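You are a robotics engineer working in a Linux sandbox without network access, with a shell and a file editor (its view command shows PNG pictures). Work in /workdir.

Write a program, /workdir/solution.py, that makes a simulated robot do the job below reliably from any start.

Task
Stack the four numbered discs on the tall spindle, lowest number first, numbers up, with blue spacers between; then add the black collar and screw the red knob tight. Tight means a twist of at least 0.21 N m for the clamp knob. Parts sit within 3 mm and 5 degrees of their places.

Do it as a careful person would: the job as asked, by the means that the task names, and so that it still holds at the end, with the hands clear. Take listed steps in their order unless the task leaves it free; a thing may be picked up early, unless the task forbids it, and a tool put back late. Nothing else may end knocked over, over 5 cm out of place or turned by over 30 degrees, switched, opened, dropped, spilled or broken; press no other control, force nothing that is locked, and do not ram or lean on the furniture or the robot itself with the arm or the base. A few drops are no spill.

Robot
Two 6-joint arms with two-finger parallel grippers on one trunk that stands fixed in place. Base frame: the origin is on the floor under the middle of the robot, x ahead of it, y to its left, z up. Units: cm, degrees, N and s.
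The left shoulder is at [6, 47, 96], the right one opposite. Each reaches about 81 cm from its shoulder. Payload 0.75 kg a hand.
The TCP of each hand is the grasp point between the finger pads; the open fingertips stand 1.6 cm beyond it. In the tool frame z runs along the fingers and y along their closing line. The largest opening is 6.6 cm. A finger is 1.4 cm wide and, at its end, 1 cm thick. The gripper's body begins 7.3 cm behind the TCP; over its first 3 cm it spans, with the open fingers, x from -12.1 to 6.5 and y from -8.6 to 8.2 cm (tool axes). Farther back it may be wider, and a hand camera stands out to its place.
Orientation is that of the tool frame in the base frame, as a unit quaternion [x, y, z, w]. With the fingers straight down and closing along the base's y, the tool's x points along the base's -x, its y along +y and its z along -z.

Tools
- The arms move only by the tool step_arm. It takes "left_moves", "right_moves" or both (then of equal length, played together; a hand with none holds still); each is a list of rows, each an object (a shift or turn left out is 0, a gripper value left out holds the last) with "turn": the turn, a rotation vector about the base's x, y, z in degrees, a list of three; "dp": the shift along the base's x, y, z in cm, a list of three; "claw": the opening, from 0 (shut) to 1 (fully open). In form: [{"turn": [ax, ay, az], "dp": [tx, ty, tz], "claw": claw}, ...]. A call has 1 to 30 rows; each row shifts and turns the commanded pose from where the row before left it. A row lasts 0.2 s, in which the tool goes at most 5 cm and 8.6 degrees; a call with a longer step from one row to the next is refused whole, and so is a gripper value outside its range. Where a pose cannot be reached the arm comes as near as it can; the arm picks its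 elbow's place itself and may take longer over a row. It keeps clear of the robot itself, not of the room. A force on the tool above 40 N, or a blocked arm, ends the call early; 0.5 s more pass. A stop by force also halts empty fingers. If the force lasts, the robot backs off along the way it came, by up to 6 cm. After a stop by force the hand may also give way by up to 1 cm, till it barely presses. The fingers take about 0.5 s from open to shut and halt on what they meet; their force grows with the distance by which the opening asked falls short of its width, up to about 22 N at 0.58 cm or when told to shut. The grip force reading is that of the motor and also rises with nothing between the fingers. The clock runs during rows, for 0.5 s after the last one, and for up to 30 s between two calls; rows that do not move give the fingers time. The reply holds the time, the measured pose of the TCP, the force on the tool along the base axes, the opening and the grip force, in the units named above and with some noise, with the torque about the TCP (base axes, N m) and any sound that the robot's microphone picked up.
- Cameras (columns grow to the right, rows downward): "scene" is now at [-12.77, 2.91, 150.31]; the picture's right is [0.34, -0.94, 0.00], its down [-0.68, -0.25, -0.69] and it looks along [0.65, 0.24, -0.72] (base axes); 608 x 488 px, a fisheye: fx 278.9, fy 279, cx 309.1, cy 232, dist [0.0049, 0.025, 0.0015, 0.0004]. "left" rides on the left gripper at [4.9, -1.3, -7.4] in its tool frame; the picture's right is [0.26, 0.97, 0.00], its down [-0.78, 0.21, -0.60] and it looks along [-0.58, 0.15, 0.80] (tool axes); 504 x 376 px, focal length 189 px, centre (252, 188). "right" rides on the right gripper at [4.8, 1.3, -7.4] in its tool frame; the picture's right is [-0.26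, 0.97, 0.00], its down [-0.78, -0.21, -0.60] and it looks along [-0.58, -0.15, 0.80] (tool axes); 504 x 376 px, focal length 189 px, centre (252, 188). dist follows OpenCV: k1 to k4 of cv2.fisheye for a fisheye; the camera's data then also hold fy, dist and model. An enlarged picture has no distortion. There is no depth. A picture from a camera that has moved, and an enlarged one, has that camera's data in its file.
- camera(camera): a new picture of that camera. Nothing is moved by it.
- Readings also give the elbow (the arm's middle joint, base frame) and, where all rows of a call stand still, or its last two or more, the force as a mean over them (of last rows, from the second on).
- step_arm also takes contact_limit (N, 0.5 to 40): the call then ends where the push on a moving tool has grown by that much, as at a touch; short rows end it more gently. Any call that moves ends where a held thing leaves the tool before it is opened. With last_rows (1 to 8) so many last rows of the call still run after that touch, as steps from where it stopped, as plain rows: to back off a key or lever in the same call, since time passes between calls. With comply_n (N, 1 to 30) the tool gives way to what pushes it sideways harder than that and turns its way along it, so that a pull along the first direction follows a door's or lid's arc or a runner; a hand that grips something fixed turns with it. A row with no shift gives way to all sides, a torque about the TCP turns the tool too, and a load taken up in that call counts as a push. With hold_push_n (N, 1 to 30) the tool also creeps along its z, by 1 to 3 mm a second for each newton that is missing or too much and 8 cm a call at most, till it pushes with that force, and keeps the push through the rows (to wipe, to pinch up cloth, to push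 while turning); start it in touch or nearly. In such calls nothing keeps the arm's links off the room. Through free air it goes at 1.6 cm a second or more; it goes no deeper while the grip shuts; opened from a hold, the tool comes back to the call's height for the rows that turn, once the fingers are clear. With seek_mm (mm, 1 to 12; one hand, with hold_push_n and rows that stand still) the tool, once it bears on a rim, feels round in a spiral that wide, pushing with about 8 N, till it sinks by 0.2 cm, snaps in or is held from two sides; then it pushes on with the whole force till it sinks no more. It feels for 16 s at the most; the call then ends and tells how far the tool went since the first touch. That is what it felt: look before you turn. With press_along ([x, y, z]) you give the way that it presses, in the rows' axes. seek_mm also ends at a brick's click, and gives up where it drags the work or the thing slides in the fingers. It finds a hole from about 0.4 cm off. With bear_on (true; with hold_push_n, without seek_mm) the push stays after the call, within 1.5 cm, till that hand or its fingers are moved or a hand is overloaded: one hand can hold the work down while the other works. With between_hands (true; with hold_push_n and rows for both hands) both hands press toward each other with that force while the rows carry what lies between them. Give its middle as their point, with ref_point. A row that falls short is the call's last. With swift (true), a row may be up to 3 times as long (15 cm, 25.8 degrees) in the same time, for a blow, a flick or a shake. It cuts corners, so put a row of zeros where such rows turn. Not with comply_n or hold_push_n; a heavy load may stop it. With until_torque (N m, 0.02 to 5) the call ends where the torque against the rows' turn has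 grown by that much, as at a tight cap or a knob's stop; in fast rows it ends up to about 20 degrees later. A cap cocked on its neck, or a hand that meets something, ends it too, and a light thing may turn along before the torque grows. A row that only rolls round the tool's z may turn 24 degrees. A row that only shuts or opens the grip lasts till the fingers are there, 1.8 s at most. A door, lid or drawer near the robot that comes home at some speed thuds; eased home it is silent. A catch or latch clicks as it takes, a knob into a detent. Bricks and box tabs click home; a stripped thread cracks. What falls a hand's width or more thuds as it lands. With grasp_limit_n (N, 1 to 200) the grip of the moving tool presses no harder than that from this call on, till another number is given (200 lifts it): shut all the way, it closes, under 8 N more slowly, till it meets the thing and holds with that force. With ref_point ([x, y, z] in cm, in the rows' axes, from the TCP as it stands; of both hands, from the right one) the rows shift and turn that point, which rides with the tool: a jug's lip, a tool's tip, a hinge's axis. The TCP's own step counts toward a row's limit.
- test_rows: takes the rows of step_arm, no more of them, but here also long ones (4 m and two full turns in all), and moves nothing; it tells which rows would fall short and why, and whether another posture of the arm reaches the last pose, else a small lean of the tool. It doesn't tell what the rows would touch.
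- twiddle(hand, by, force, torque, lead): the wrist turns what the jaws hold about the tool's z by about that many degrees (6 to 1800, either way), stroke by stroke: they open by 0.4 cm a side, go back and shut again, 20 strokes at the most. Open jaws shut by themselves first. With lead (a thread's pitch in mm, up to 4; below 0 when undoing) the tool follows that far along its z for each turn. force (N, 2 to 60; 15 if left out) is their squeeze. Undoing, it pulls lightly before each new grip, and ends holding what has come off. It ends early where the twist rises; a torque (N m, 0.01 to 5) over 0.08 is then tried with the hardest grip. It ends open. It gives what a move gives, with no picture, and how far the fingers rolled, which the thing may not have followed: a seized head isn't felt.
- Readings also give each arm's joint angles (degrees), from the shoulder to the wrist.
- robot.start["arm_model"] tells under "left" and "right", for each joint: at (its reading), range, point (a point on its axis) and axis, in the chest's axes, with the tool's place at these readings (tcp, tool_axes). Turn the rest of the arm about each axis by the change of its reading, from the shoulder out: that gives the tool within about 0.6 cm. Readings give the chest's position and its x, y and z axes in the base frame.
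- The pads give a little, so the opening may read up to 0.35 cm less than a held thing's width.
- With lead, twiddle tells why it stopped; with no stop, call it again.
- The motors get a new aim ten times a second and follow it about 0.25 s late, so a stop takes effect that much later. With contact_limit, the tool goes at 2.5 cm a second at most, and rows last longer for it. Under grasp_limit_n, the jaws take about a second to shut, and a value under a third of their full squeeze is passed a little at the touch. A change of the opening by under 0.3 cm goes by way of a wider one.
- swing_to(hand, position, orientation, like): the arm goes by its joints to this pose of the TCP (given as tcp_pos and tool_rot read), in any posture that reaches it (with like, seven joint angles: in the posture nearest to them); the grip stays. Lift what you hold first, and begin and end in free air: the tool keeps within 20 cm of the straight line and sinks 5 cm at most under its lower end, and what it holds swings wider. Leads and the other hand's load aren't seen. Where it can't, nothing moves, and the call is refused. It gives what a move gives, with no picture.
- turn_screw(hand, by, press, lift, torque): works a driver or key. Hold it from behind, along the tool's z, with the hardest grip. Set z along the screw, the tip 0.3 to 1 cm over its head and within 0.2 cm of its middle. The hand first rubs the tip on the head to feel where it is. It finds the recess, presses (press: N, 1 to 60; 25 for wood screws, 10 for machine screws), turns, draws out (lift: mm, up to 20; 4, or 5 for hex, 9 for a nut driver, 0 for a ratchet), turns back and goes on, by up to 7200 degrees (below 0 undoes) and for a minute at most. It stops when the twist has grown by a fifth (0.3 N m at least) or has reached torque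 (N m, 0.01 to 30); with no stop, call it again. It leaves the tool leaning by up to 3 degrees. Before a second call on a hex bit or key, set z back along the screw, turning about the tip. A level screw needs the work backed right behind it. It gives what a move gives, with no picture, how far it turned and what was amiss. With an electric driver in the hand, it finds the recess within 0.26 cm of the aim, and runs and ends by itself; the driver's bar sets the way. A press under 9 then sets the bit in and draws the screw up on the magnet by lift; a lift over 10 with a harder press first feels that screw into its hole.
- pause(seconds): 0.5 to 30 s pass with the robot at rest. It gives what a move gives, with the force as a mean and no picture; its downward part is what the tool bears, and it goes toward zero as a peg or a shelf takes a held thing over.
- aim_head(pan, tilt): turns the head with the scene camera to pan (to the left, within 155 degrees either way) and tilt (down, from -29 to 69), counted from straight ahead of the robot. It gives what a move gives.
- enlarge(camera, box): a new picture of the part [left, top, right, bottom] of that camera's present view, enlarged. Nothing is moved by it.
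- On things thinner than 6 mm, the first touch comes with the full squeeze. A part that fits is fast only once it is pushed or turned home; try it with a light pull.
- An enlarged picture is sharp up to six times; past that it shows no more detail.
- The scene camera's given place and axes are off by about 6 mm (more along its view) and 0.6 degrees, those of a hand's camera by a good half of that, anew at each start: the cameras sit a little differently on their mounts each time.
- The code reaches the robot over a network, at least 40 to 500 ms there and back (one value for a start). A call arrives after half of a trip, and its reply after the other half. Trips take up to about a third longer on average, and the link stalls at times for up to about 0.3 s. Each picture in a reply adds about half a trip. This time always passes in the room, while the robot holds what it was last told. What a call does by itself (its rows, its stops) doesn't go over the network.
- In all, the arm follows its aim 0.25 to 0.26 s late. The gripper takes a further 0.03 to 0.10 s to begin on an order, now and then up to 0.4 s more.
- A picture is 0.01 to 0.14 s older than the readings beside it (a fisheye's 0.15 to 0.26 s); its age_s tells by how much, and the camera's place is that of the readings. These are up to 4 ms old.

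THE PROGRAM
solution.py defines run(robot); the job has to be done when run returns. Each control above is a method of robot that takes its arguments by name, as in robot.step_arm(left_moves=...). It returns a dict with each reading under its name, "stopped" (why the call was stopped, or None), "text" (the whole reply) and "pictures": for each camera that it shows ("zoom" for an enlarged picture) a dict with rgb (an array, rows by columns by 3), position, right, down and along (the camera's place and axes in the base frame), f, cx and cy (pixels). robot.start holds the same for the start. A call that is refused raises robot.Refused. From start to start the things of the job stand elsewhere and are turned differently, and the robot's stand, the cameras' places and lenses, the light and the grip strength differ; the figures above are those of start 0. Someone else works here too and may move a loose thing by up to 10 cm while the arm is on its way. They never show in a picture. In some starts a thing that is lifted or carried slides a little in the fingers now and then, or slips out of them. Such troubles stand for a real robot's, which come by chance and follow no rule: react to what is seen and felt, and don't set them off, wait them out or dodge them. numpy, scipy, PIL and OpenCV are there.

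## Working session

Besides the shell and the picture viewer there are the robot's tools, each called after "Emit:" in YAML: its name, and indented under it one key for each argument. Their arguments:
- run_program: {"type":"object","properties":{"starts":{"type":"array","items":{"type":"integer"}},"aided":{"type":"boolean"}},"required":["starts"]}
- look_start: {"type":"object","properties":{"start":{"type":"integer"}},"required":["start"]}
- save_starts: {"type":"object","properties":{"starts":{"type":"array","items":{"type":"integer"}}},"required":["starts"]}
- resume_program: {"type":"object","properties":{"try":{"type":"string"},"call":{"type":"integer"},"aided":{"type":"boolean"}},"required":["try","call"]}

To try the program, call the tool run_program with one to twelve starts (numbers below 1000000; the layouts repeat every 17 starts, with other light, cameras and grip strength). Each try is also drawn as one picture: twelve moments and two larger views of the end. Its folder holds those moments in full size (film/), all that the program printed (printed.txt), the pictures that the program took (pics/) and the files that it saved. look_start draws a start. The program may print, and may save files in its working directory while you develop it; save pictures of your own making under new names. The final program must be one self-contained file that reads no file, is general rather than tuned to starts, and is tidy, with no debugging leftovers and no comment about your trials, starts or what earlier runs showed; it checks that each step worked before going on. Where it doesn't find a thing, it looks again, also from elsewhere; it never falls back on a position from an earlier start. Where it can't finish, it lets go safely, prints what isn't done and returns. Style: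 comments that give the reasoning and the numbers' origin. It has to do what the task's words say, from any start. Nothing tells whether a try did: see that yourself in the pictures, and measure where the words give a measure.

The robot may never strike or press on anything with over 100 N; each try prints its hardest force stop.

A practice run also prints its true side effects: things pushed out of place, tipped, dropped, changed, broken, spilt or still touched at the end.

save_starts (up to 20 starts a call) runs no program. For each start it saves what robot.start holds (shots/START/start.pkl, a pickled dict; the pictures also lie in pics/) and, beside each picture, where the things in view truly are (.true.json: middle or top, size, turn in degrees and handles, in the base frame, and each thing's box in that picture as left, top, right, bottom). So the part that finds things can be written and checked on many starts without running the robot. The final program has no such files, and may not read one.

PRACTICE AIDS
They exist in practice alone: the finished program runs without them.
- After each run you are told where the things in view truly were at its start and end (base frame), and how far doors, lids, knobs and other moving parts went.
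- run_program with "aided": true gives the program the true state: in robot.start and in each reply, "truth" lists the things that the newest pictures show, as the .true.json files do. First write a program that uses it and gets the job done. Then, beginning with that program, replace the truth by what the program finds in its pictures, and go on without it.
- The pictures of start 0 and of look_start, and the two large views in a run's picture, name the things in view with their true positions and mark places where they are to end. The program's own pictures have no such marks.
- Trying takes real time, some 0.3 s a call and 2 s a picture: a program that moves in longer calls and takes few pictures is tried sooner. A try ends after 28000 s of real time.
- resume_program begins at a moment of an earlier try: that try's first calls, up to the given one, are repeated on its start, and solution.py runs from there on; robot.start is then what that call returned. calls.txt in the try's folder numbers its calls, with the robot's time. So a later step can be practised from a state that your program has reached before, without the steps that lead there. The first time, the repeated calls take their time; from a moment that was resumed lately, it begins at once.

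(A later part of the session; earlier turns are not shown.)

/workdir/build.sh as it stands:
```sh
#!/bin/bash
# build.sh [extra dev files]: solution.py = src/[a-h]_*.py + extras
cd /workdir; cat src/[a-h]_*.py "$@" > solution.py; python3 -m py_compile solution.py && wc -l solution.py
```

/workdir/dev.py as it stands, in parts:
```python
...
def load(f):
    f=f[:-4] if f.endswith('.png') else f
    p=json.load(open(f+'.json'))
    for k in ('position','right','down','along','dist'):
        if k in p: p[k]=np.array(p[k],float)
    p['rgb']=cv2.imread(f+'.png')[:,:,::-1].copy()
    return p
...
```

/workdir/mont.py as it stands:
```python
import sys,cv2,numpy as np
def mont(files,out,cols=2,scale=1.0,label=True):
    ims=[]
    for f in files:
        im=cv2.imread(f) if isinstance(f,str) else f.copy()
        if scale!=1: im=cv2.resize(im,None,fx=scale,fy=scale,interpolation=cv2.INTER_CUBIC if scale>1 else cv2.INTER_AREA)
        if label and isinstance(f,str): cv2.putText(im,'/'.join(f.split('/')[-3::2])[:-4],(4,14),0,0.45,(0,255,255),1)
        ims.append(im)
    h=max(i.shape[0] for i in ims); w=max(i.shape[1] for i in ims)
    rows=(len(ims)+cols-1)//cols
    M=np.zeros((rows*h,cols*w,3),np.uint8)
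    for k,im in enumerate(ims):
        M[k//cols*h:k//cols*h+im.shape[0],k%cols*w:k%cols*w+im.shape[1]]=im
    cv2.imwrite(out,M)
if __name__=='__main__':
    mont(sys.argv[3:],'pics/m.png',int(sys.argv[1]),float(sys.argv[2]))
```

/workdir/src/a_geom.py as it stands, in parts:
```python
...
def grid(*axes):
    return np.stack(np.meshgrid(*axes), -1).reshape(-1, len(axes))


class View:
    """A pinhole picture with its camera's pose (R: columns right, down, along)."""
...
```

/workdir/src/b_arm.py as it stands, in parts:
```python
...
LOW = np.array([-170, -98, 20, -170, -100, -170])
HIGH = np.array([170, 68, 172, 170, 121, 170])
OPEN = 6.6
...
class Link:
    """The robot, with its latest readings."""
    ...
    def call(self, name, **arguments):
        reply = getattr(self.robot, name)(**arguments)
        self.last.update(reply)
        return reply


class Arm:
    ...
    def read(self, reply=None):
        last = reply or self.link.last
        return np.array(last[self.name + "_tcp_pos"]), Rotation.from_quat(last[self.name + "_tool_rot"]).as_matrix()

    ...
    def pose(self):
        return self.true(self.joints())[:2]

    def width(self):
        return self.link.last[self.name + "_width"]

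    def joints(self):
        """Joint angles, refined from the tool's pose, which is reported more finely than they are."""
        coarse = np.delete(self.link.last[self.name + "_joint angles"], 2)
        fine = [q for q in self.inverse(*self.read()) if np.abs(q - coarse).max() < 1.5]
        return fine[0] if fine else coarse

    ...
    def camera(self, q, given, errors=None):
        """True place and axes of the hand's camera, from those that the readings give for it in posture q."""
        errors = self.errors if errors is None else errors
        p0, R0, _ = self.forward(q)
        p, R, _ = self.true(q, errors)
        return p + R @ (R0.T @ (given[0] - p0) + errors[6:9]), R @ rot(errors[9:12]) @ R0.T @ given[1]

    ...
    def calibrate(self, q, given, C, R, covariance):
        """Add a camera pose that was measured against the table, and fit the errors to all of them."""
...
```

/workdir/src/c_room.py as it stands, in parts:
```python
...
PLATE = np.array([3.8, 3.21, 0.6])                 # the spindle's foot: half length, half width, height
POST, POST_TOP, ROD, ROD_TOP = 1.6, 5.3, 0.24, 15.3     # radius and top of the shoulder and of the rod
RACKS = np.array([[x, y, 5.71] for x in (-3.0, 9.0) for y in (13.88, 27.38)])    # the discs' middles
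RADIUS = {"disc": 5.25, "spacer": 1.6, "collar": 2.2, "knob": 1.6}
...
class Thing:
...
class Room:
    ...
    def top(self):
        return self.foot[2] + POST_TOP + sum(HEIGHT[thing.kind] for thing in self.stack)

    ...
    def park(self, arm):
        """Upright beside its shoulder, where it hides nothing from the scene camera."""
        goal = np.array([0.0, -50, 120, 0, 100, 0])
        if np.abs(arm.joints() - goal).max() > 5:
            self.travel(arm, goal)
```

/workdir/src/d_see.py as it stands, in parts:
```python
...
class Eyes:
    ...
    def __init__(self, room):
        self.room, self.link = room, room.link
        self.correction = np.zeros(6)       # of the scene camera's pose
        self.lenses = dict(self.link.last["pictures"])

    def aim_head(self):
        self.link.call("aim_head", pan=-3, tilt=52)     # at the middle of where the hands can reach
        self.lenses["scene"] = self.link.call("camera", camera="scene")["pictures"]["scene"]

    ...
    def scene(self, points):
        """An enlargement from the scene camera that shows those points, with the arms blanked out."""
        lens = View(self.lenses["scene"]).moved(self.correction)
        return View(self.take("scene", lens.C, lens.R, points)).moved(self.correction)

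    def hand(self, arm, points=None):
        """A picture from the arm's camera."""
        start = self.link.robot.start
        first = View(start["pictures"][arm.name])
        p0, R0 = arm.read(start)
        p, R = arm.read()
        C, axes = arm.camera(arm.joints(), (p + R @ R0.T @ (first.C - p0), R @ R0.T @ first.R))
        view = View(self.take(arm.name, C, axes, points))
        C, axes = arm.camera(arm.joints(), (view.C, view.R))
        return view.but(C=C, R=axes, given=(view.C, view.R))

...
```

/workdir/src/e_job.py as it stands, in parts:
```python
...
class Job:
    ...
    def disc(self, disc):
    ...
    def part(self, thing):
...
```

View /workdir/pics/m.png

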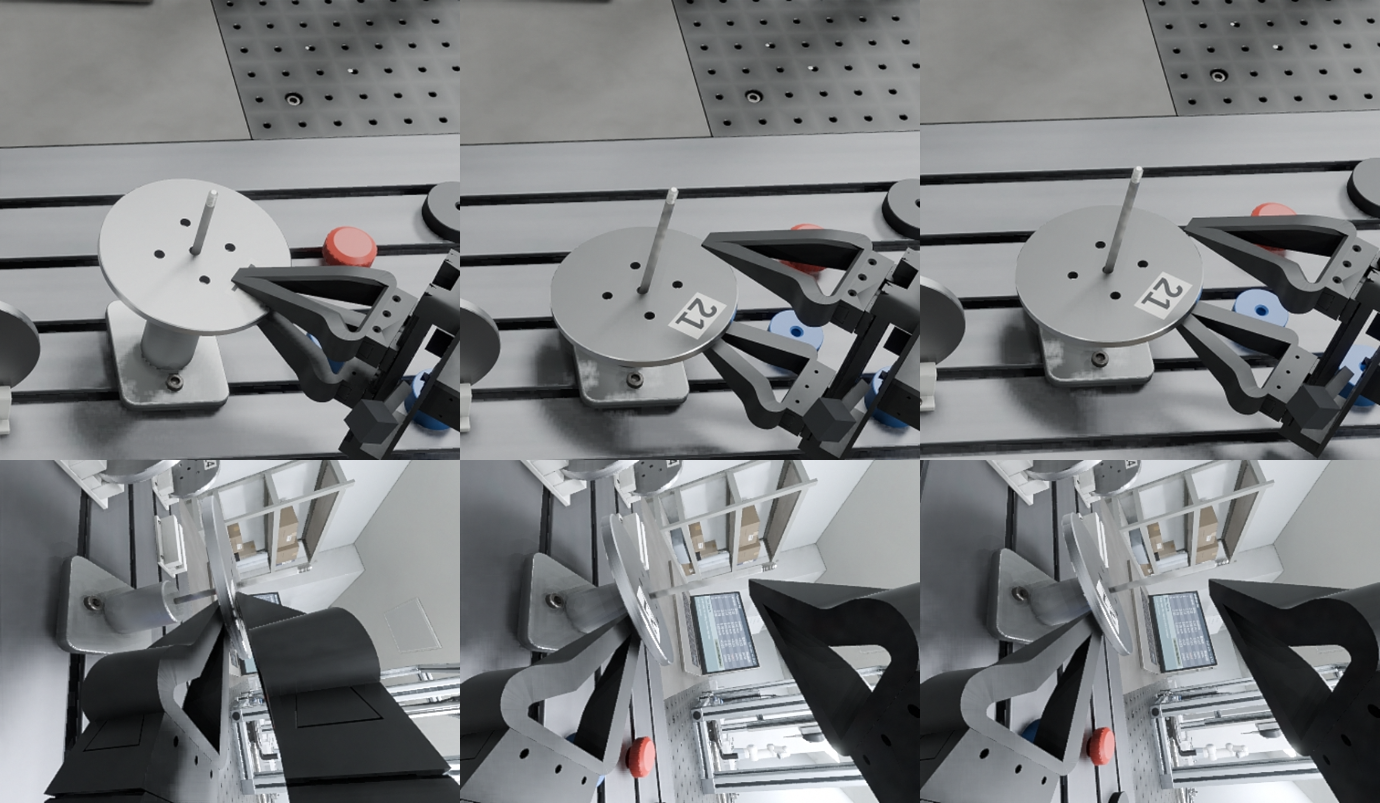

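View /workdir/pics/m2.png

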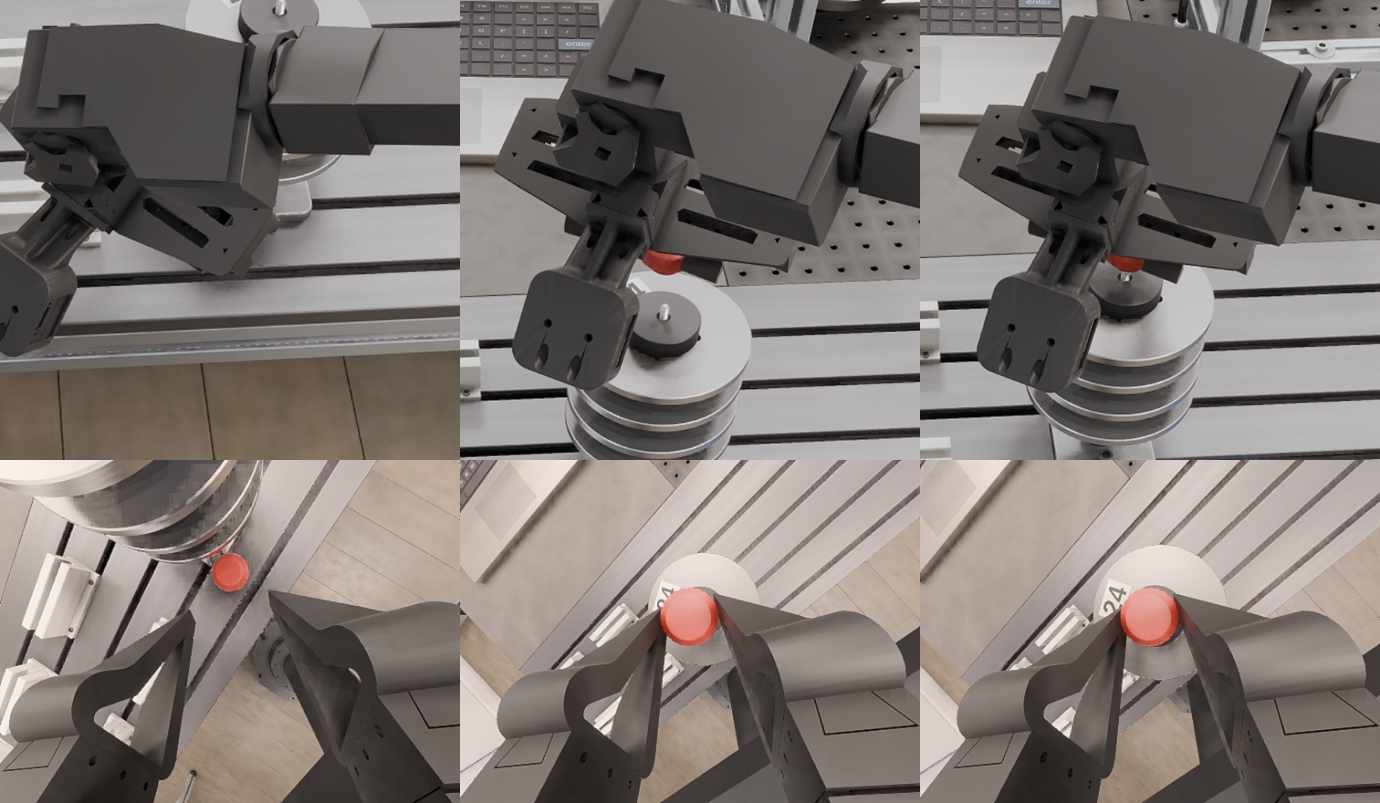

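```bash
cd /workdir && tail -14 runs/009_start18/calls.txt | cut -c1-420; sed -n 26,50p runs/009_start18/log.txt | cut -c1-300; cat runs/009_start18/printed.txt | head -30
```

```text
78 105.1 s enlarge
79 105.2 s camera
80 108.0 s step_arm
81 108.1 s enlarge
82 108.3 s camera
83 112.1 s step_arm
84 112.2 s enlarge
85 112.3 s camera
86 113.4 s step_arm
87 113.4 s enlarge
88 113.6 s camera
89 114.9 s step_arm
90 116.6 s step_arm
91 119.2 s swing_to
    self.room.travel(arm, way.q)
    ~~~~~~~~~~~~~~~~^^^^^^^^^^^^
  File "solution.py", line 618, in travel
    arm.swing(q)
    ~~~~~~~~~^^^
  File "solution.py", line 420, in swing
    raise Trouble(f"the {self.name} arm was stopped on its way: {reply['stopped']}")
<run_path>.Trouble: the right arm was stopped on its way: stopped (right hand): the force on the tool passed its limit at 40 N (the readings are from after the stop); the commanded pose is now the measured one
```

```bash
cd /workdir && cp solution.py proto_009.py && cat > solution.py <<'E'
import numpy as np
from scipy.spatial.transform import Rotation
def run(robot):
    s=robot.start
    R=Rotation.from_quat(s['right_tool_rot']).as_matrix()
    print(s['right_tcp_pos'],R[:,2].round(2),s['right_joint angles'],s['right_contact_force'])
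    for k in range(10):
        r=robot.step_arm(right_moves=[{'dp':(-0.5*R[:,2]).tolist()}])
        print(r['right_tcp_pos'],r['right_contact_force'],r['right_moment'],r['stopped'],[(t['centre'],t['tilt']) for t in r.get('truth',[]) if 'disc' in t['name'] and t['tilt']<50])
        if k==3: print(list(r['pictures']))
E
```

```text
(no output)
```

Emit:
resume_program:
  try: "009_start18"
  call: 83
  aided: true

```text
start 18: the program ran to its end; ended at 118 s after 10 calls; force stops 0; side effects: stack disc is still touched; picture: runs/010_start18/film.png
truly, at the start (base frame, cm): numbered disc middle [41.8, -6.7, 85.8], turned -90.0 degrees; spacer middle [32.7, -30.6, 80.9], turned 106.0 degrees; numbered disc middle [29.8, 6.8, 85.8], turned -90.0 degrees; spacer middle [28.5, -35.7, 80.9], turned -90.0 degrees; numbered disc middle [29.8, -6.7, 85.8], turned -90.0 degrees; spacer middle [28.5, -41.9, 80.9], turned -90.0 degrees; numbered disc middle [41.8, 6.8, 85.8], turned -90.0 degrees; clamp collar middle [42.7, -41.7, 80.6], turned -171.0 degrees; clamp knob middle [39.4, -33.3, 81.0], turned -138.0 degrees
truly, at the end (base frame, cm): numbered disc middle [32.8, -20.5, 86.3], turned 136.0 degrees; spacer middle [32.7, -30.6, 80.9], turned 106.0 degrees; numbered disc middle [29.8, 6.8, 85.8], turned -90.0 degrees; numbered disc middle [29.8, -6.7, 85.8], turned -90.0 degrees; numbered disc middle [41.8, 6.8, 85.8], turned -90.0 degrees; clamp collar middle [42.7, -41.7, 80.6], turned -171.0 degrees; clamp knob middle [39.4, -33.3, 81.0], turned -138.0 degrees
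truly, parts that move: green button slides from 0 (shut) to 4 (open) mm: -0 at the start, -0 to -0 on the way, -0 at the end; red button slides from 0 (shut) to 4 (open) mm: -0 at the start, -0 to -0 on the way, -0 at the end; enter key slides from 0 (shut) to 1 (open) mm: -0 at the start, -0 to -0 on the way, -0 at the end
[32.54, -25.26, 90.72] [0.69 0.72 0.04] [30.2, 28.8, 0.0, 160.8, 163.9, 101.8, -96.3] [-5.0, -1.0, -4.8]
[32.57, -25.35, 90.95] [4.4, 4.6, 0.8] [-0.24, 0.23, -0.1] None [([32.8, -20.5, 86.3], 16)]
[32.24, -25.65, 91.09] [5.2, 5.1, 5.9] [-0.19, 0.2, -0.06] None [([32.8, -20.5, 86.3], 17)]
[31.92, -25.95, 91.15] [5.8, 6.6, 6.1] [-0.22, 0.24, -0.09] None [([32.8, -20.5, 86.3], 16)]
[31.91, -25.95, 91.16] [6.2, 6.5, 4.9] [-0.27, 0.23, -0.12] None [([32.8, -20.5, 86.3], 16)]
[]
[31.91, -25.95, 91.16] [5.8, 7.4, 5.3] [-0.2, 0.27, -0.1] None [([32.8, -20.5, 86.3], 16)]
[31.91, -25.95, 91.16] [5.7, 6.3, 5.1] [-0.23, 0.2, -0.11] None [([32.8, -20.5, 86.3], 16)]
[31.91, -25.95, 91.16] [5.9, 6.4, 5.3] [-0.18, 0.19, -0.11] None [([32.8, -20.5, 86.3], 16)]
[31.91, -25.95, 91.16] [6.3, 6.0, 5.6] [-0.18, 0.2, -0.07] None [([32.8, -20.5, 86.3], 16)]
[31.91, -25.95, 91.16] [6.0, 6.2, 4.7] [-0.19, 0.17, -0.11] None [([32.8, -20.5, 86.3], 16)]
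[31.91, -25.95, 91.17] [7.0, 5.6, 5.7] [-0.21, 0.22, -0.13] None [([32.8, -20.5, 86.3], 16)]
```

```bash
cd /workdir
sed -i 's/HIGH = np.array(\[170, 68, 172,/HIGH = np.array([170, 68, 150,/' src/b_arm.py
sed -i 's/POST, POST_TOP, ROD, ROD_TOP = 1.6, 5.3, 0.24, 15.3 /POST, POST_TOP, ROD, ROD_TOP = 1.6, 5.5, 0.24, 15.4 /; s/\[x, y, 5.71\]/[x, y, 5.75]/' src/c_room.py
cat > src/x0.py <<'E'
import pickle,traceback,io,base64,zlib
np.set_printoptions(precision=2,suppress=True,linewidth=190)
OUT=open('log.txt','w'); LOG=[]; CALLS=[0]; NOW=[None]; STATE=None
_call=Link.call
def _counted(self,name,**k):
    CALLS[0]+=1; NOW[0]=self
    try: r=_call(self,name,**k)
    except self.robot.Refused as e:
        say('REFUSED',name,str(e)[:200]); raise
    if r.get('stopped'): say('STOPPED',name,r['stopped'][:150])
    return r
Link.call=_counted
def say(*a): print('%.0f/%d'%(NOW[0].last['time_s'] if NOW[0] else 0,CALLS[0]),*a,file=OUT,flush=True)
def dumps(x,robot):
    class P(pickle.Pickler):
        def persistent_id(s,o):
            if o is robot: return 'robot'
            if isinstance(o,type) and globals().get(o.__name__) is o and o.__module__==__name__: return o.__name__
    f=io.BytesIO(); P(f,3).dump(x); return f.getvalue()
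def ck(job,name,*more):
    L=job.link; keep=L.last; L.last={k:v for k,v in keep.items() if k not in('pictures','truth')}
    open(f'ck_{CALLS[0]}_{name}.pkl','wb').write(zlib.compress(dumps((job,more),L.robot))); L.last=keep
def restore(robot):
    class U(pickle.Unpickler):
        def persistent_load(s,i): return robot if i=='robot' else globals()[i]
    job,more=U(io.BytesIO(zlib.decompress(base64.b64decode(STATE)))).load(); NOW[0]=job.link; job.link.last.update(robot.start)
    return (job,*more)
def near(link,kind,c):
    T=[t for t in link.last.get('truth',[]) if kind in t['name']]
    return min(T,key=lambda t:np.linalg.norm(np.array(t['centre'])-c)) if T else None
def slim(x): return x and {k:(y.astype(np.uint8) if k=='rgb' else y) for k,y in x.__dict__.items() if k not in('tone','whole')}
E
cat > resume.sh <<'E'
#!/bin/bash
# resume.sh CKFILE dev files...
cd /workdir; ck=$1; shift; cat src/[a-h]_*.py src/x0.py "$@" > solution.py; echo "STATE='$(base64 -w0 $ck)'; CALLS[0]=$(basename $ck | cut -d_ -f2)" >> solution.py; python3 -m py_compile solution.py && wc solution.py
E
chmod +x resume.sh
python3 - <<'E'
s=open('src/d_see.py').read()
s=s.replace('''        self.lenses = dict(self.link.last["pictures"])
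''','''        start = self.link.robot.start
        self.lenses = {name: {**picture, "rgb": np.zeros_like(picture["rgb"])} for name, picture in start["pictures"].items()}
        self.mounts = {}                    # each hand camera's place and axes in tool axes
        for arm in (room.left, room.right):
            view, (p, R) = View(start["pictures"][arm.name]), arm.read()
            self.mounts[arm.name] = (view.C - p) @ R, R.T @ view.R
''').replace('''        start = self.link.robot.start
        first = View(start["pictures"][arm.name])
        p0, R0 = arm.read(start)
        p, R = arm.read()
        C, axes = arm.camera(arm.joints(), (p + R @ R0.T @ (first.C - p0), R @ R0.T @ first.R))
''','''        (p, R), (place, axes) = arm.read(), self.mounts[arm.name]
        C, axes = arm.camera(arm.joints(), (p + R @ place, R @ axes))
''').replace('''self.lenses["scene"] = self.link.call("camera", camera="scene")["pictures"]["scene"]''','''self.lenses["scene"] = self.link.call("camera", camera="scene")["pictures"]["scene"]; self.lenses["scene"]["rgb"]=self.lenses["scene"]["rgb"]*0''')
open('src/d_see.py','w').write(s)
E
cat > src/x3.py <<'E'
def note(self,tag,arm,thing):
    p,R=arm.pose(); c=thing.centre if tag in('before','taking') else p+R@thing.place
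    if tag=='placed': c=self.room.foot+Z*(self.room.top()-80)
    v=w=None
    if tag in('before','hover','hover2','placed','on','lifted'):
        v=self.eyes.scene(c+grid([-4,4],[-4,4],[-4,4])); t=near(self.link,thing.kind,c)
        w=self.eyes.hand(arm); t=near(self.link,thing.kind,c) or t
        z=self.eyes.hand(arm,c+grid([-2,2],[-2,2],[-2,2])) if thing.kind!='disc' and tag in('before','hover2') else None
        LOG.append(dict(tag=tag,arm=arm.name,kind=thing.kind,c=c,p=p,R=R,q=arm.joints(),errors=arm.errors,width=arm.width(),truth=t,place=thing.place,up=thing.up,top=self.room.top(),views=[slim(x) for x in(v,w,z)]))
    else: return
    L=self.link.last
    say(tag,arm.name,thing,'est',c,'err',t and (np.array(t['centre'])-c,t['tilt']),'w',arm.width())
    self.t=t
    if tag=='hover2': ck(self,thing.kind,thing)
def cheat(self,arm,thing):
    p,R=arm.pose(); thing.place=(np.array(self.t['centre'])-p)@R
Job.say,Job.note,Job.cheat=(lambda s,*a:say(*a)),note,cheat
def run(robot):
    j=Job(robot); room=j.room; T=robot.start['truth']
    D=np.array([t['centre'] for t in T if 'disc' in t['name']]); S=np.array([D[:,0].min()+3.0,D[:,1].min()-13.88,80])
    try:
        for a in(room.right,room.left): room.park(a)
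        j.eyes.aim_head(); room.foot=S
        LOG.append(dict(tag='survey',views=[slim(j.eyes.scene(p)) for p in (grid([20,68],[-55,38],[80]),S+grid([-12,12],[-12,12],[0,16]),S+grid([-3,3],[-3,3],[12,16]),S+grid([-12,22],[-35,0],[0]))]))
        discs=[Thing('disc',c,{(0,0):23,(1,0):21,(0,1):22,(1,1):24}[c[0]>S[0],c[1]>S[1]+20]) for c in S+RACKS]
        room.loose=discs+[Thing(t['name'].split()[-1],t['centre']) for t in T if 'disc' not in t['name']]
        j.calibrate(j.right,np.array([0,0,2])); j.calibrate(j.left,np.array([3,19,2]))
        say(j.right.errors,j.left.errors,len(j.right.sightings),len(j.left.sightings))
        first=lambda k:[t for t in room.loose if t.kind==k][0]
        for d in sorted(discs,key=lambda d:d.number):
            j.disc(d); j.part(first('spacer' if d.number<24 else 'collar'))
        knob=first('knob'); j.part(knob); ck(j,'knobon',knob)
    except Exception: say(traceback.format_exc())
    pickle.dump((S,LOG),open('log.pkl','wb'))
E
./build.sh src/x0.py src/x3.py
```

```text
1038 solution.py
```

Emit:
run_program:
  starts: [18,22,26,29,35,39,43,46]
  aided: true

```text
start 18: the program ran to its end; ended at 391 s after 406 calls; force stops 0; side effects: stack knob is still touched; picture: runs/011_start18/film.png
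truly, at the start (base frame, cm): numbered disc middle [41.8, -6.7, 85.8], turned -90.0 degrees; spacer middle [32.7, -30.6, 80.9], turned 106.0 degrees; numbered disc middle [29.8, 6.8, 85.8], turned -90.0 degrees; spacer middle [28.5, -35.7, 80.9], turned -90.0 degrees; numbered disc middle [29.8, -6.7, 85.8], turned -90.0 degrees; spacer middle [28.5, -41.9, 80.9], turned -90.0 degrees; numbered disc middle [41.8, 6.8, 85.8], turned -90.0 degrees; clamp collar middle [42.7, -41.7, 80.6], turned -171.0 degrees; clamp knob middle [39.4, -33.3, 81.0], turned -138.0 degrees
truly, at the end (base frame, cm): numbered disc middle [32.8, -20.5, 85.8], turned 178.0 degrees; spacer middle [32.8, -20.5, 87.0], turned 123.0 degrees; numbered disc middle [32.8, -20.6, 88.2], turned -168.0 degrees; spacer middle [32.8, -20.5, 89.4], turned -75.0 degrees; numbered disc middle [32.8, -20.6, 90.6], turned 178.0 degrees; spacer middle [32.8, -20.5, 91.8], turned -60.0 degrees; numbered disc middle [32.8, -20.5, 93.0], turned -117.0 degrees; clamp collar middle [32.8, -20.5, 93.9], turned -141.0 degrees; clamp knob middle [32.8, -20.5, 96.0], turned -123.0 degrees
truly, parts that move: green button slides from 0 (shut) to 4 (open) mm: -0 at the start, -0 to -0 on the way, -0 at the end; red button slides from 0 (shut) to 4 (open) mm: -0 at the start, -0 to -0 on the way, -0 at the end; enter key slides from 0 (shut) to 1 (open) mm: -0 at the start, -0 to -0 on the way, -0 at the end

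start 22: the program ran to its end; ended at 448 s after 446 calls; force stops 0; side effects: stack knob is still touched; picture: runs/011_start22/film.png
truly, at the start (base frame, cm): numbered disc middle [56.8, -1.7, 85.8], turned -90.0 degrees; spacer middle [43.5, -24.5, 80.9], turned -90.0 degrees; numbered disc middle [44.8, 11.8, 85.8], turned -90.0 degrees; spacer middle [43.5, -30.7, 80.9], turned -90.0 degrees; numbered disc middle [44.8, -1.7, 85.8], turned -90.0 degrees; spacer middle [43.5, -36.9, 80.9], turned -90.0 degrees; numbered disc middle [56.8, 11.8, 85.8], turned -90.0 degrees; clamp collar middle [60.4, -25.2, 80.6], turned -88.0 degrees; clamp knob middle [58.7, -33.4, 81.0], turned 175.0 degrees
truly, at the end (base frame, cm): numbered disc middle [47.8, -15.5, 85.8], turned -113.0 degrees; numbered disc middle [47.8, -15.6, 88.2], turned -63.0 degrees; numbered disc middle [47.8, -15.5, 90.6], turned -157.0 degrees; numbered disc middle [47.8, -15.6, 93.0], turned -87.0 degrees; clamp collar middle [47.8, -15.5, 93.9], turned -73.0 degrees; clamp knob middle [47.8, -15.5, 96.0], turned -171.0 degrees
truly, parts that move: green button slides from 0 (shut) to 4 (open) mm: -0 at the start, -0 to -0 on the way, -0 at the end; red button slides from 0 (shut) to 4 (open) mm: -0 at the start, -0 to -0 on the way, -0 at the end; enter key slides from 0 (shut) to 1 (open) mm: -0 at the start, -0 to -0 on the way, -0 at the end

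start 26: the program ran to its end; ended at 479 s after 417 calls; force stops 0; side effects: stack knob is still touched; picture: runs/011_start26/film.png
truly, at the start (base frame, cm): numbered disc middle [46.8, -1.7, 85.8], turned -90.0 degrees; spacer middle [35.3, -25.9, 80.9], turned -115.0 degrees; numbered disc middle [34.8, 11.8, 85.8], turned -90.0 degrees; spacer middle [35.8, -31.7, 80.9], turned -98.0 degrees; numbered disc middle [34.8, -1.7, 85.8], turned -90.0 degrees; spacer middle [33.6, -43.2, 80.9], turned -118.0 degrees; numbered disc middle [46.8, 11.8, 85.8], turned -90.0 degrees; clamp collar middle [51.0, -19.6, 80.6], turned 173.0 degrees; clamp knob middle [48.3, -11.7, 81.0], turned 18.0 degrees
truly, at the end (base frame, cm): numbered disc middle [37.9, -15.5, 85.8], turned -128.0 degrees; spacer middle [37.8, -15.6, 87.0], turned -99.0 degrees; numbered disc middle [37.8, -15.5, 88.2], turned -119.0 degrees; spacer middle [37.8, -15.4, 89.4], turned -84.0 degrees; numbered disc middle [37.8, -15.6, 90.6], turned -140.0 degrees; spacer middle [37.8, -15.5, 91.8], turned -88.0 degrees; numbered disc middle [37.8, -15.6, 93.0], turned -95.0 degrees; clamp collar middle [37.8, -15.5, 93.9], turned -172.0 degrees; clamp knob middle [37.8, -15.5, 96.0], turned 19.0 degrees
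truly, parts that move: green button slides from 0 (shut) to 4 (open) mm: -0 at the start, -0 to -0 on the way, -0 at the end; enter key slides from 0 (shut) to 1 (open) mm: -0 at the start, -0 to -0 on the way, -0 at the end

start 29: the program ran to its end; ended at 539 s after 391 calls; force stops 0; side effects: stack knob is still touched; picture: runs/011_start29/film.png
truly, at the start (base frame, cm): numbered disc middle [41.8, -6.7, 85.8], turned -90.0 degrees; spacer middle [28.5, -29.5, 80.9], turned -90.0 degrees; numbered disc middle [29.8, 6.8, 85.8], turned -90.0 degrees; spacer middle [28.5, -35.7, 80.9], turned -90.0 degrees; numbered disc middle [29.8, -6.7, 85.8], turned -90.0 degrees; spacer middle [26.7, -43.5, 80.9], turned -91.0 degrees; numbered disc middle [41.8, 6.8, 85.8], turned -90.0 degrees; clamp collar middle [44.9, -36.5, 80.6], turned -24.0 degrees; clamp knob middle [36.5, -46.0, 81.0], turned -125.0 degrees
truly, at the end (base frame, cm): numbered disc middle [32.8, -20.5, 85.8], turned -178.0 degrees; numbered disc middle [32.8, -20.6, 88.2], turned -160.0 degrees; spacer middle [32.8, -20.5, 89.4], turned -75.0 degrees; numbered disc middle [32.8, -20.5, 90.6], turned -162.0 degrees; spacer middle [32.8, -20.5, 91.8], turned -60.0 degrees; numbered disc middle [32.8, -20.5, 93.0], turned -117.0 degrees; clamp collar middle [32.8, -20.5, 93.9], turned 6.0 degrees; clamp knob middle [32.8, -20.5, 96.0], turned -79.0 degrees
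truly, parts that move: green button slides from 0 (shut) to 4 (open) mm: -0 at the start, -0 to -0 on the way, -0 at the end; red button slides from 0 (shut) to 4 (open) mm: -0 at the start, -0 to -0 on the way, -0 at the end; enter key slides from 0 (shut) to 1 (open) mm: -0 at the start, -0 to -0 on the way, -0 at the end

start 35: the program ran to its end; ended at 135 s after 108 calls; force stops 0; side effects: none; picture: runs/011_start35/film.png
truly, at the start (base frame, cm): numbered disc middle [41.8, -6.7, 85.8], turned -90.0 degrees; spacer middle [32.7, -30.6, 80.9], turned 106.0 degrees; numbered disc middle [29.8, 6.8, 85.8], turned -90.0 degrees; spacer middle [28.5, -35.7, 80.9], turned -90.0 degrees; numbered disc middle [29.8, -6.7, 85.8], turned -90.0 degrees; spacer middle [28.5, -41.9, 80.9], turned -90.0 degrees; numbered disc middle [41.8, 6.8, 85.8], turned -90.0 degrees; clamp collar middle [42.7, -41.7, 80.6], turned -171.0 degrees; clamp knob middle [39.4, -33.3, 81.0], turned -138.0 degrees
truly, at the end (base frame, cm): numbered disc middle [32.8, -20.5, 85.8], turned 179.0 degrees; spacer middle [26.8, -28.7, 80.9], turned 119.0 degrees; numbered disc middle [29.8, 6.8, 85.8], turned -90.0 degrees; spacer middle [28.5, -35.7, 80.9], turned -90.0 degrees; numbered disc middle [29.8, -6.7, 85.8], turned -90.0 degrees; spacer middle [28.5, -41.9, 80.9], turned -90.0 degrees; numbered disc middle [41.8, 6.8, 85.8], turned -90.0 degrees; clamp collar middle [42.7, -41.7, 80.6], turned -171.0 degrees; clamp knob middle [39.4, -33.3, 81.0], turned -138.0 degrees
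truly, parts that move: green button slides from 0 (shut) to 4 (open) mm: -0 at the start, -0 to -0 on the way, -0 at the end; red button slides from 0 (shut) to 4 (open) mm: -0 at the start, -0 to -0 on the way, -0 at the end; enter key slides from 0 (shut) to 1 (open) mm: -0 at the start, -0 to -0 on the way, -0 at the end

start 39: the program ran to its end; ended at 495 s after 445 calls; force stops 0; side effects: stack knob is still touched; picture: runs/011_start39/film.png
truly, at the start (base frame, cm): numbered disc middle [56.8, -1.7, 85.8], turned -90.0 degrees; spacer middle [43.5, -24.5, 80.9], turned -90.0 degrees; numbered disc middle [44.8, 11.8, 85.8], turned -90.0 degrees; spacer middle [43.5, -30.7, 80.9], turned -90.0 degrees; numbered disc middle [44.8, -1.7, 85.8], turned -90.0 degrees; spacer middle [43.5, -36.9, 80.9], turned -90.0 degrees; numbered disc middle [56.8, 11.8, 85.8], turned -90.0 degrees; clamp collar middle [60.4, -25.2, 80.6], turned -88.0 degrees; clamp knob middle [58.7, -33.4, 81.0], turned 175.0 degrees
truly, at the end (base frame, cm): numbered disc middle [47.8, -15.6, 85.8], turned -113.0 degrees; numbered disc middle [47.8, -15.6, 88.2], turned -63.0 degrees; numbered disc middle [47.8, -15.5, 90.6], turned -156.0 degrees; numbered disc middle [47.8, -15.6, 93.0], turned -86.0 degrees; clamp collar middle [47.8, -15.5, 93.9], turned -73.0 degrees; clamp knob middle [47.9, -15.5, 96.3], turned -171.0 degrees
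truly, parts that move: green button slides from 0 (shut) to 4 (open) mm: -0 at the start, -0 to -0 on the way, -0 at the end; red button slides from 0 (shut) to 4 (open) mm: -0 at the start, -0 to -0 on the way, -0 at the end; enter key slides from 0 (shut) to 1 (open) mm: -0 at the start, -0 to -0 on the way, -0 at the end

start 43: the program ran to its end; ended at 527 s after 419 calls; force stops 0; side effects: stack knob is still touched; picture: runs/011_start43/film.png
truly, at the start (base frame, cm): numbered disc middle [46.8, -1.7, 85.8], turned -90.0 degrees; spacer middle [35.3, -25.9, 80.9], turned -115.0 degrees; numbered disc middle [34.8, 11.8, 85.8], turned -90.0 degrees; spacer middle [35.8, -31.7, 80.9], turned -98.0 degrees; numbered disc middle [34.8, -1.7, 85.8], turned -90.0 degrees; spacer middle [33.6, -43.3, 80.9], turned -118.0 degrees; numbered disc middle [46.8, 11.8, 85.8], turned -90.0 degrees; clamp collar middle [51.0, -19.6, 80.6], turned 173.0 degrees; clamp knob middle [48.3, -11.7, 81.0], turned 18.0 degrees
truly, at the end (base frame, cm): numbered disc middle [37.8, -15.5, 85.8], turned -129.0 degrees; spacer middle [37.8, -15.6, 87.0], turned -100.0 degrees; numbered disc middle [37.8, -15.5, 88.2], turned -117.0 degrees; spacer middle [37.7, -15.5, 89.4], turned -83.0 degrees; numbered disc middle [37.8, -15.6, 90.6], turned -141.0 degrees; spacer middle [37.8, -15.5, 91.8], turned -88.0 degrees; numbered disc middle [37.8, -15.6, 93.0], turned -97.0 degrees; clamp collar middle [37.9, -15.5, 93.9], turned -172.0 degrees; clamp knob middle [37.8, -15.5, 96.0], turned 18.0 degrees
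truly, parts that move: green button slides from 0 (shut) to 4 (open) mm: -0 at the start, -0 to -0 on the way, -0 at the end; red button slides from 0 (shut) to 4 (open) mm: -0 at the start, -0 to -0 on the way, -0 at the end; enter key slides from 0 (shut) to 1 (open) mm: -0 at the start, -0 to -0 on the way, -0 at the end

start 46: the program ran to its end; ended at 413 s after 396 calls; force stops 0; side effects: stack knob is still touched; picture: runs/011_start46/film.png
truly, at the start (base frame, cm): numbered disc middle [41.8, -6.7, 85.8], turned -90.0 degrees; spacer middle [28.5, -29.5, 80.9], turned -90.0 degrees; numbered disc middle [29.8, 6.8, 85.8], turned -90.0 degrees; spacer middle [28.5, -35.7, 80.9], turned -90.0 degrees; numbered disc middle [29.8, -6.7, 85.8], turned -90.0 degrees; spacer middle [26.7, -43.5, 80.9], turned -91.0 degrees; numbered disc middle [41.8, 6.8, 85.8], turned -90.0 degrees; clamp collar middle [44.9, -36.5, 80.6], turned -24.0 degrees; clamp knob middle [36.5, -46.0, 81.0], turned -125.0 degrees
truly, at the end (base frame, cm): numbered disc middle [32.8, -20.6, 85.8], turned -179.0 degrees; numbered disc middle [32.8, -20.6, 88.2], turned -160.0 degrees; spacer middle [32.8, -20.5, 89.4], turned -75.0 degrees; numbered disc middle [32.9, -20.5, 90.6], turned -162.0 degrees; spacer middle [32.8, -20.6, 91.8], turned -58.0 degrees; numbered disc middle [32.9, -20.5, 93.0], turned -116.0 degrees; clamp collar middle [32.8, -20.5, 93.9], turned 7.0 degrees; clamp knob middle [32.8, -20.5, 96.0], turned -79.0 degrees
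truly, parts that move: green button slides from 0 (shut) to 4 (open) mm: -0 at the start, -0 to -0 on the way, -0 at the end; red button slides from 0 (shut) to 4 (open) mm: -0 at the start, -0 to -0 on the way, -0 at the end; enter key slides from 0 (shut) to 1 (open) mm: -0 at the start, -0 to -0 on the way, -0 at the end
```

```bash
cd /workdir && tail -22 runs/011_start35/log.txt | cut -c1-220; for n in 18 22 26 29 39 43 46; do echo == $n; grep -E "STOP|REFUS|Trace|hover " runs/011_start$n/log.txt | sed 's/est \[[^]]*\]//' | cut -c1-150; done; ls runs/011_start18
```

```text
106/77 low None [0.03 0.05 0.02] [-9.1, 3.5, 6.9]
110/81 placed right disc 21 est [ 32.8  -20.58  85.5 ] err (array([ 0.  , -0.02,  0.3 ]), 0) w 6.58
112/82 spacer 0 2.525977706533398 [ 29.14   2.32 121.81   3.31  58.57  -3.18] 0.7409219569662004 [ 42.11   5.02  94.67   3.28  82.99 -65.14]
117/88 before right spacer est [ 32.7 -30.6  80.9] err (array([0., 0., 0.]), 0) w 4.77
127/98 lifted right spacer est [ 32.77 -30.42  87.12] err (array([-5.97,  1.72, -6.22]), 0) w 0.04
135/108 hover right spacer est [ 32.83 -20.65  96.5 ] err (array([ -6.03,  -8.05, -15.6 ]), 0) w 0.04
135/108 Traceback (most recent call last):
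  File "solution.py", line 1035, in run
    j.disc(d); j.part(first('spacer' if d.number<24 else 'collar'))
               ~~~~~~^^^^^^^^^^^^^^^^^^^^^^^^^^^^^^^^^^^^^^^^^^^^^^
  File "solution.py", line 964, in part
    at = self.thread(thing, put)
  File "solution.py", line 889, in thread
    arm.settle(at(tip + 0.4), R, 0.05)
    ~~~~~~~~~~^^^^^^^^^^^^^^^^^^^^^^^^
  File "solution.py", line 408, in settle
    if self.glide(p, R):
       ~~~~~~~~~~^^^^^^
  File "solution.py", line 391, in glide
    raise Trouble(f"the {self.name} arm cannot reach that far")
<run_path>.Trouble: the right arm cannot reach that far

== 18
93/65 hover right disc 21  err (array([-0.09,  0.04,  0.06]), 0) w 0.6
133/110 hover right spacer  err (array([0.06, 0.03, 0.01]), 1) w 3.06
170/149 hover right disc 22  err (array([-0.11,  0.02,  0.  ]), 0) w 0.58
205/186 hover right spacer  err (array([ 0.13, -0.12,  0.  ]), 0) w 3.07
240/227 hover right disc 23  err (array([-0.17,  0.08,  0.06]), 0) w 0.57
276/266 hover right spacer  err (array([0.1 , 0.02, 0.08]), 0) w 3.03
310/307 hover right disc 24  err (array([-0.06, -0.08,  0.05]), 0) w 0.54
346/348 hover right collar  err (array([0.12, 0.19, 0.12]), 0) w 4.26
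381/392 hover right knob  err (array([ 0.05, -0.07,  0.1 ]), 0) w 3.04
== 22
106/78 hover right disc 21  err (array([ 0.16,  0.06, -0.05]), 1) w 0.58
143/118 hover right spacer  err (array([-0.01,  0.07, -0.03]), 0) w 3.09
198/171 hover right disc 22  err (array([ 0.18,  0.1 , -0.05]), 1) w 0.59
233/209 hover right spacer  err (array([ 0.02,  0.06, -0.03]), 0) w 3.03
273/253 hover right disc 23  err (array([-0.04,  0.06,  0.03]), 1) w 0.58
312/296 hover right spacer  err (array([-0.01,  0.04, -0.07]), 0) w 3.06
368/350 hover right disc 24  err (array([0.2 , 0.09, 0.  ]), 1) w 0.6
404/391 hover right collar  err (array([-0.03, -0.03,  0.02]), 0) w 4.28
436/432 hover right knob  err (array([-0.13, -0.04,  0.05]), 0) w 3.08
== 26
101/66 hover right disc 21  err (array([ 0.04,  0.  , -0.07]), 0) w 0.5
147/108 hover right spacer  err (array([ 0.15, -0.02, -0.14]), 0) w 3.04
195/151 hover right disc 22  err (array([ 0.08,  0.06, -0.01]), 1) w 0.54
245/196 hover right spacer  err (array([ 0.09, -0.07,  0.01]), 0) w 3.05
287/235 hover right disc 23  err (array([-0.45,  0.39, -0.09]), 1) w 0.58
334/277 hover right spacer  err (array([ 0.01, -0.01, -0.04]), 0) w 3.05
378/319 hover right disc 24  err (array([0.14, 0.04, 0.02]), 1) w 0.58
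423/358 hover right collar  err (array([ 0.05,  0.18, -0.53]), 1) w 4.28
466/403 hover right knob  err (array([-0.08,  0.07,  0.06]), 0) w 3.06
== 29
118/65 hover right disc 21  err (array([-0.07,  0.  ,  0.02]), 1) w 0.58
171/105 hover right spacer  err (array([0.12, 0.15, 0.02]), 0) w 3.04
231/150 hover right disc 22  err (array([-0.01,  0.05,  0.02]), 1) w 0.57
282/188 hover right spacer  err (array([ 0.11, -0.08,  0.02]), 0) w 3.05
333/228 hover right disc 23  err (array([0.02, 0.05, 0.05]), 0) w 0.59
381/264 hover right spacer  err (array([ 0.06, -0.02, -0.05]), 0) w 3.02
432/305 hover right disc 24  err (array([ 0.14, -0.03,  0.02]), 1) w 0.53
477/339 hover right collar  err (array([0.12, 0.08, 0.04]), 0) w 4.24
522/377 hover right knob  err (array([ 0.12, -0.13,  0.13]), 0) w 3.04
== 39
115/78 hover right disc 21  err (array([ 0.21, -0.12, -0.03]), 0) w 0.59
157/120 hover right spacer  err (array([-0.01,  0.06,  0.08]), 0) w 3.1
213/167 hover right disc 22  err (array([0.15, 0.13, 0.03]), 0) w 0.58
256/208 hover right spacer  err (array([-0.09, -0.1 ,  0.06]), 0) w 3.05
297/249 hover right disc 23  err (array([ 0.04, -0.04,  0.03]), 0) w 0.58
342/294 hover right spacer  err (array([-0.02, -0.14,  0.05]), 0) w 3.05
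404/349 hover right disc 24  err (array([ 0.29, -0.1 , -0.01]), 0) w 0.58
445/390 hover right collar  err (array([ 0.04,  0.13, -0.03]), 0) w 4.29
482/431 hover right knob  err (array([-0.07,  0.03,  0.17]), 1) w 3.06
== 43
112/69 hover right disc 21  err (array([0.06, 0.04, 0.07]), 0) w 0.55
162/110 hover right spacer  err (array([0.09, 0.02, 0.12]), 0) w 3.08
216/154 hover right disc 22  err (array([0.07, 0.05, 0.02]), 0) w 0.59
267/195 hover right spacer  err (array([-0.01, -0.03, -0.03]), 0) w 3.11
313/233 hover right disc 23  err (array([-0.01,  0.05,  0.03]), 0) w 0.61
367/278 hover right spacer  err (array([-0.02, -0.02,  0.04]), 0) w 3.06
418/323 hover right disc 24  err (array([0.03, 0.03, 0.01]), 0) w 0.57
470/366 hover right collar  err (array([-0.01,  0.07,  0.  ]), 0) w 4.27
514/407 hover right knob  err (array([-0.  ,  0.02,  0.12]), 0) w 3.11
== 46
99/67 hover right disc 21  err (array([-0.02,  0.11, -0.  ]), 0) w 0.59
140/107 hover right spacer  err (array([ 0.13, -0.04, -0.09]), 0) w 3.05
180/146 hover right disc 22  err (array([0.01, 0.07, 0.01]), 1) w 0.58
219/187 hover right spacer  err (array([ 0.14,  0.06, -0.  ]), 0) w 3.09
257/227 hover right disc 23  err (array([-0.04,  0.14,  0.1 ]), 0) w 0.6
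296/265 hover right spacer  err (array([ 0.09,  0.03, -0.4 ]), 0) w 3.05
334/307 hover right disc 24  err (array([-0.01,  0.01,  0.04]), 1) w 0.55
373/347 hover right collar  err (array([ 0.08, -0.05, -0.03]), 0) w 4.28
402/382 hover right knob  err (array([ 0.14, -0.13,  0.06]), 0) w 3.07
calls.txt
ck_118_spacer.pkl
ck_156_disc.pkl
ck_191_spacer.pkl
ck_232_disc.pkl
ck_270_spacer.pkl
ck_314_disc.pkl
ck_356_collar.pkl
ck_400_knob.pkl
ck_406_knobon.pkl
ck_72_disc.pkl
film
film.png
log.pkl
log.txt
pics
printed.txt
solution.py
```

```bash
cd /workdir && sed -n 84,100p runs/011_start35/calls.txt; ls runs/011_start35/film; cat > v1.py <<'E'
exec(open('lib.py').read())
S,L=pickle.load(open('runs/011_start35/log.pkl','rb'))
ims=[]
for e in [e for e in L if e.get('kind')=='spacer'][:2]:
    ims.append(np.vstack([cv2.resize(v['rgb'][:,:,::-1],(460,int(460*v['rgb'].shape[0]/v['rgb'].shape[1]))) for v in e['views'][:2]]))
S,L=pickle.load(open('runs/011_start26/log.pkl','rb'))
for e in [e for e in L if e.get('kind')=='collar' and e['tag']=='hover']:
    ims.append(np.vstack([cv2.resize(v['rgb'][:,:,::-1],(460,int(460*v['rgb'].shape[0]/v['rgb'].shape[1]))) for v in e['views'][:2]]))
cv2.imwrite('pics/m.png',np.hstack(ims[:3]))
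E
python3 v1.py
```

```text
84 115.0 s swing_to
85 116.7 s swing_to
86 116.8 s enlarge
87 116.9 s camera
88 117.1 s enlarge
89 119.3 s step_arm
90 120.1 s step_arm
91 120.9 s step_arm
92 121.7 s step_arm
93 122.5 s step_arm
94 123.3 s step_arm
95 124.7 s step_arm
96 126.7 s step_arm
97 126.8 s enlarge
98 126.9 s camera
99 128.9 s swing_to
100 130.0 s swing_to
00_0s.png
01_5s.png
02_18s.png
03_34s.png
04_47s.png
05_59s.png
06_74s.png
07_85s.png
08_95s.png
09_108s.png
10_122s.png
11_135s.png
```

View /workdir/pics/m.png

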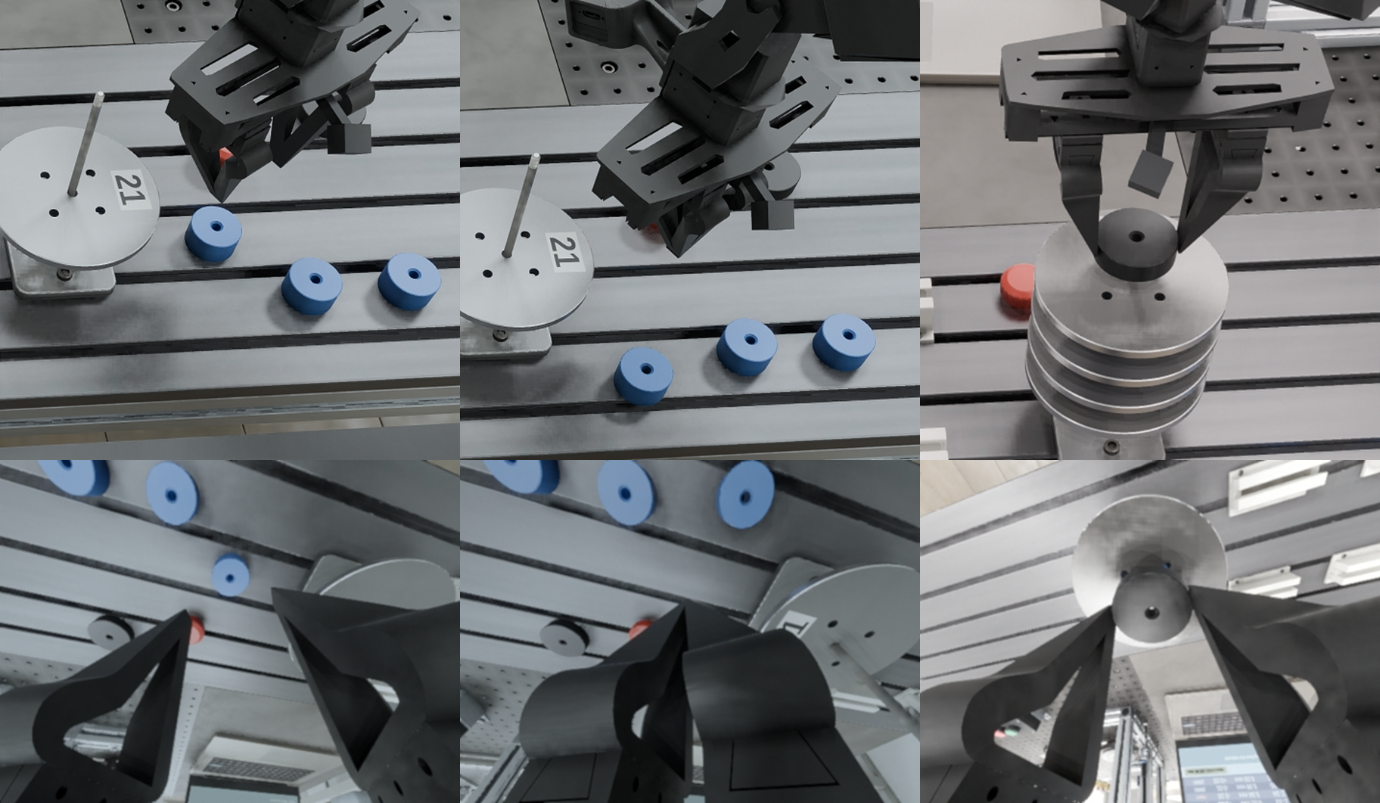

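View /workdir/runs/011_start35/film/10_122s.png

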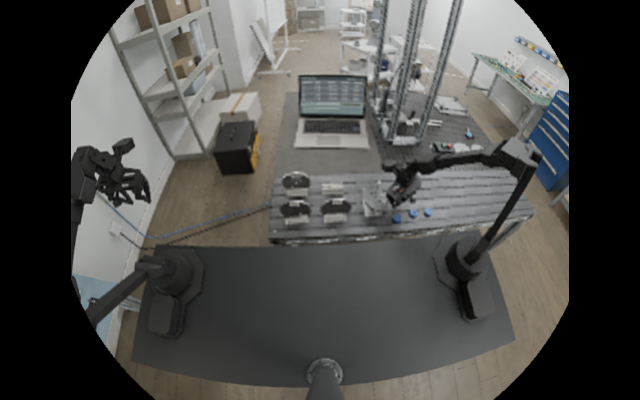

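```bash
cd /workdir
cat > src/x4.py <<'E'
def run(robot):
    j,knob=restore(robot); arm=j.right; link=j.link
    def st(tag,r=None):
        j.eyes.hand(arm); t=near(link,'knob',j.room.foot+16*Z); p,R=arm.pose(); L=link.last
        print(tag,'%.0f'%L['time_s'],t and (t['centre'],t['yaw'],t['tilt']),'tcp',p,'z',R[:,2],'q',arm.joints()[3:],'M',L['right_moment'],'F',L['right_contact_force'],'w',arm.width(),r and r['text'].split('head pan')[1].split('\n',1)[1].replace('\n','|'))
    st('start')
    for k in range(4):
        r=link.call('twiddle',hand='right',by=720,lead=0.8,torque=0.3); st('tw',r)
E
./resume.sh runs/011_start18/ck_406_knobon.pkl src/x4.py
```

```text
 1013  6343 78516 solution.py
```

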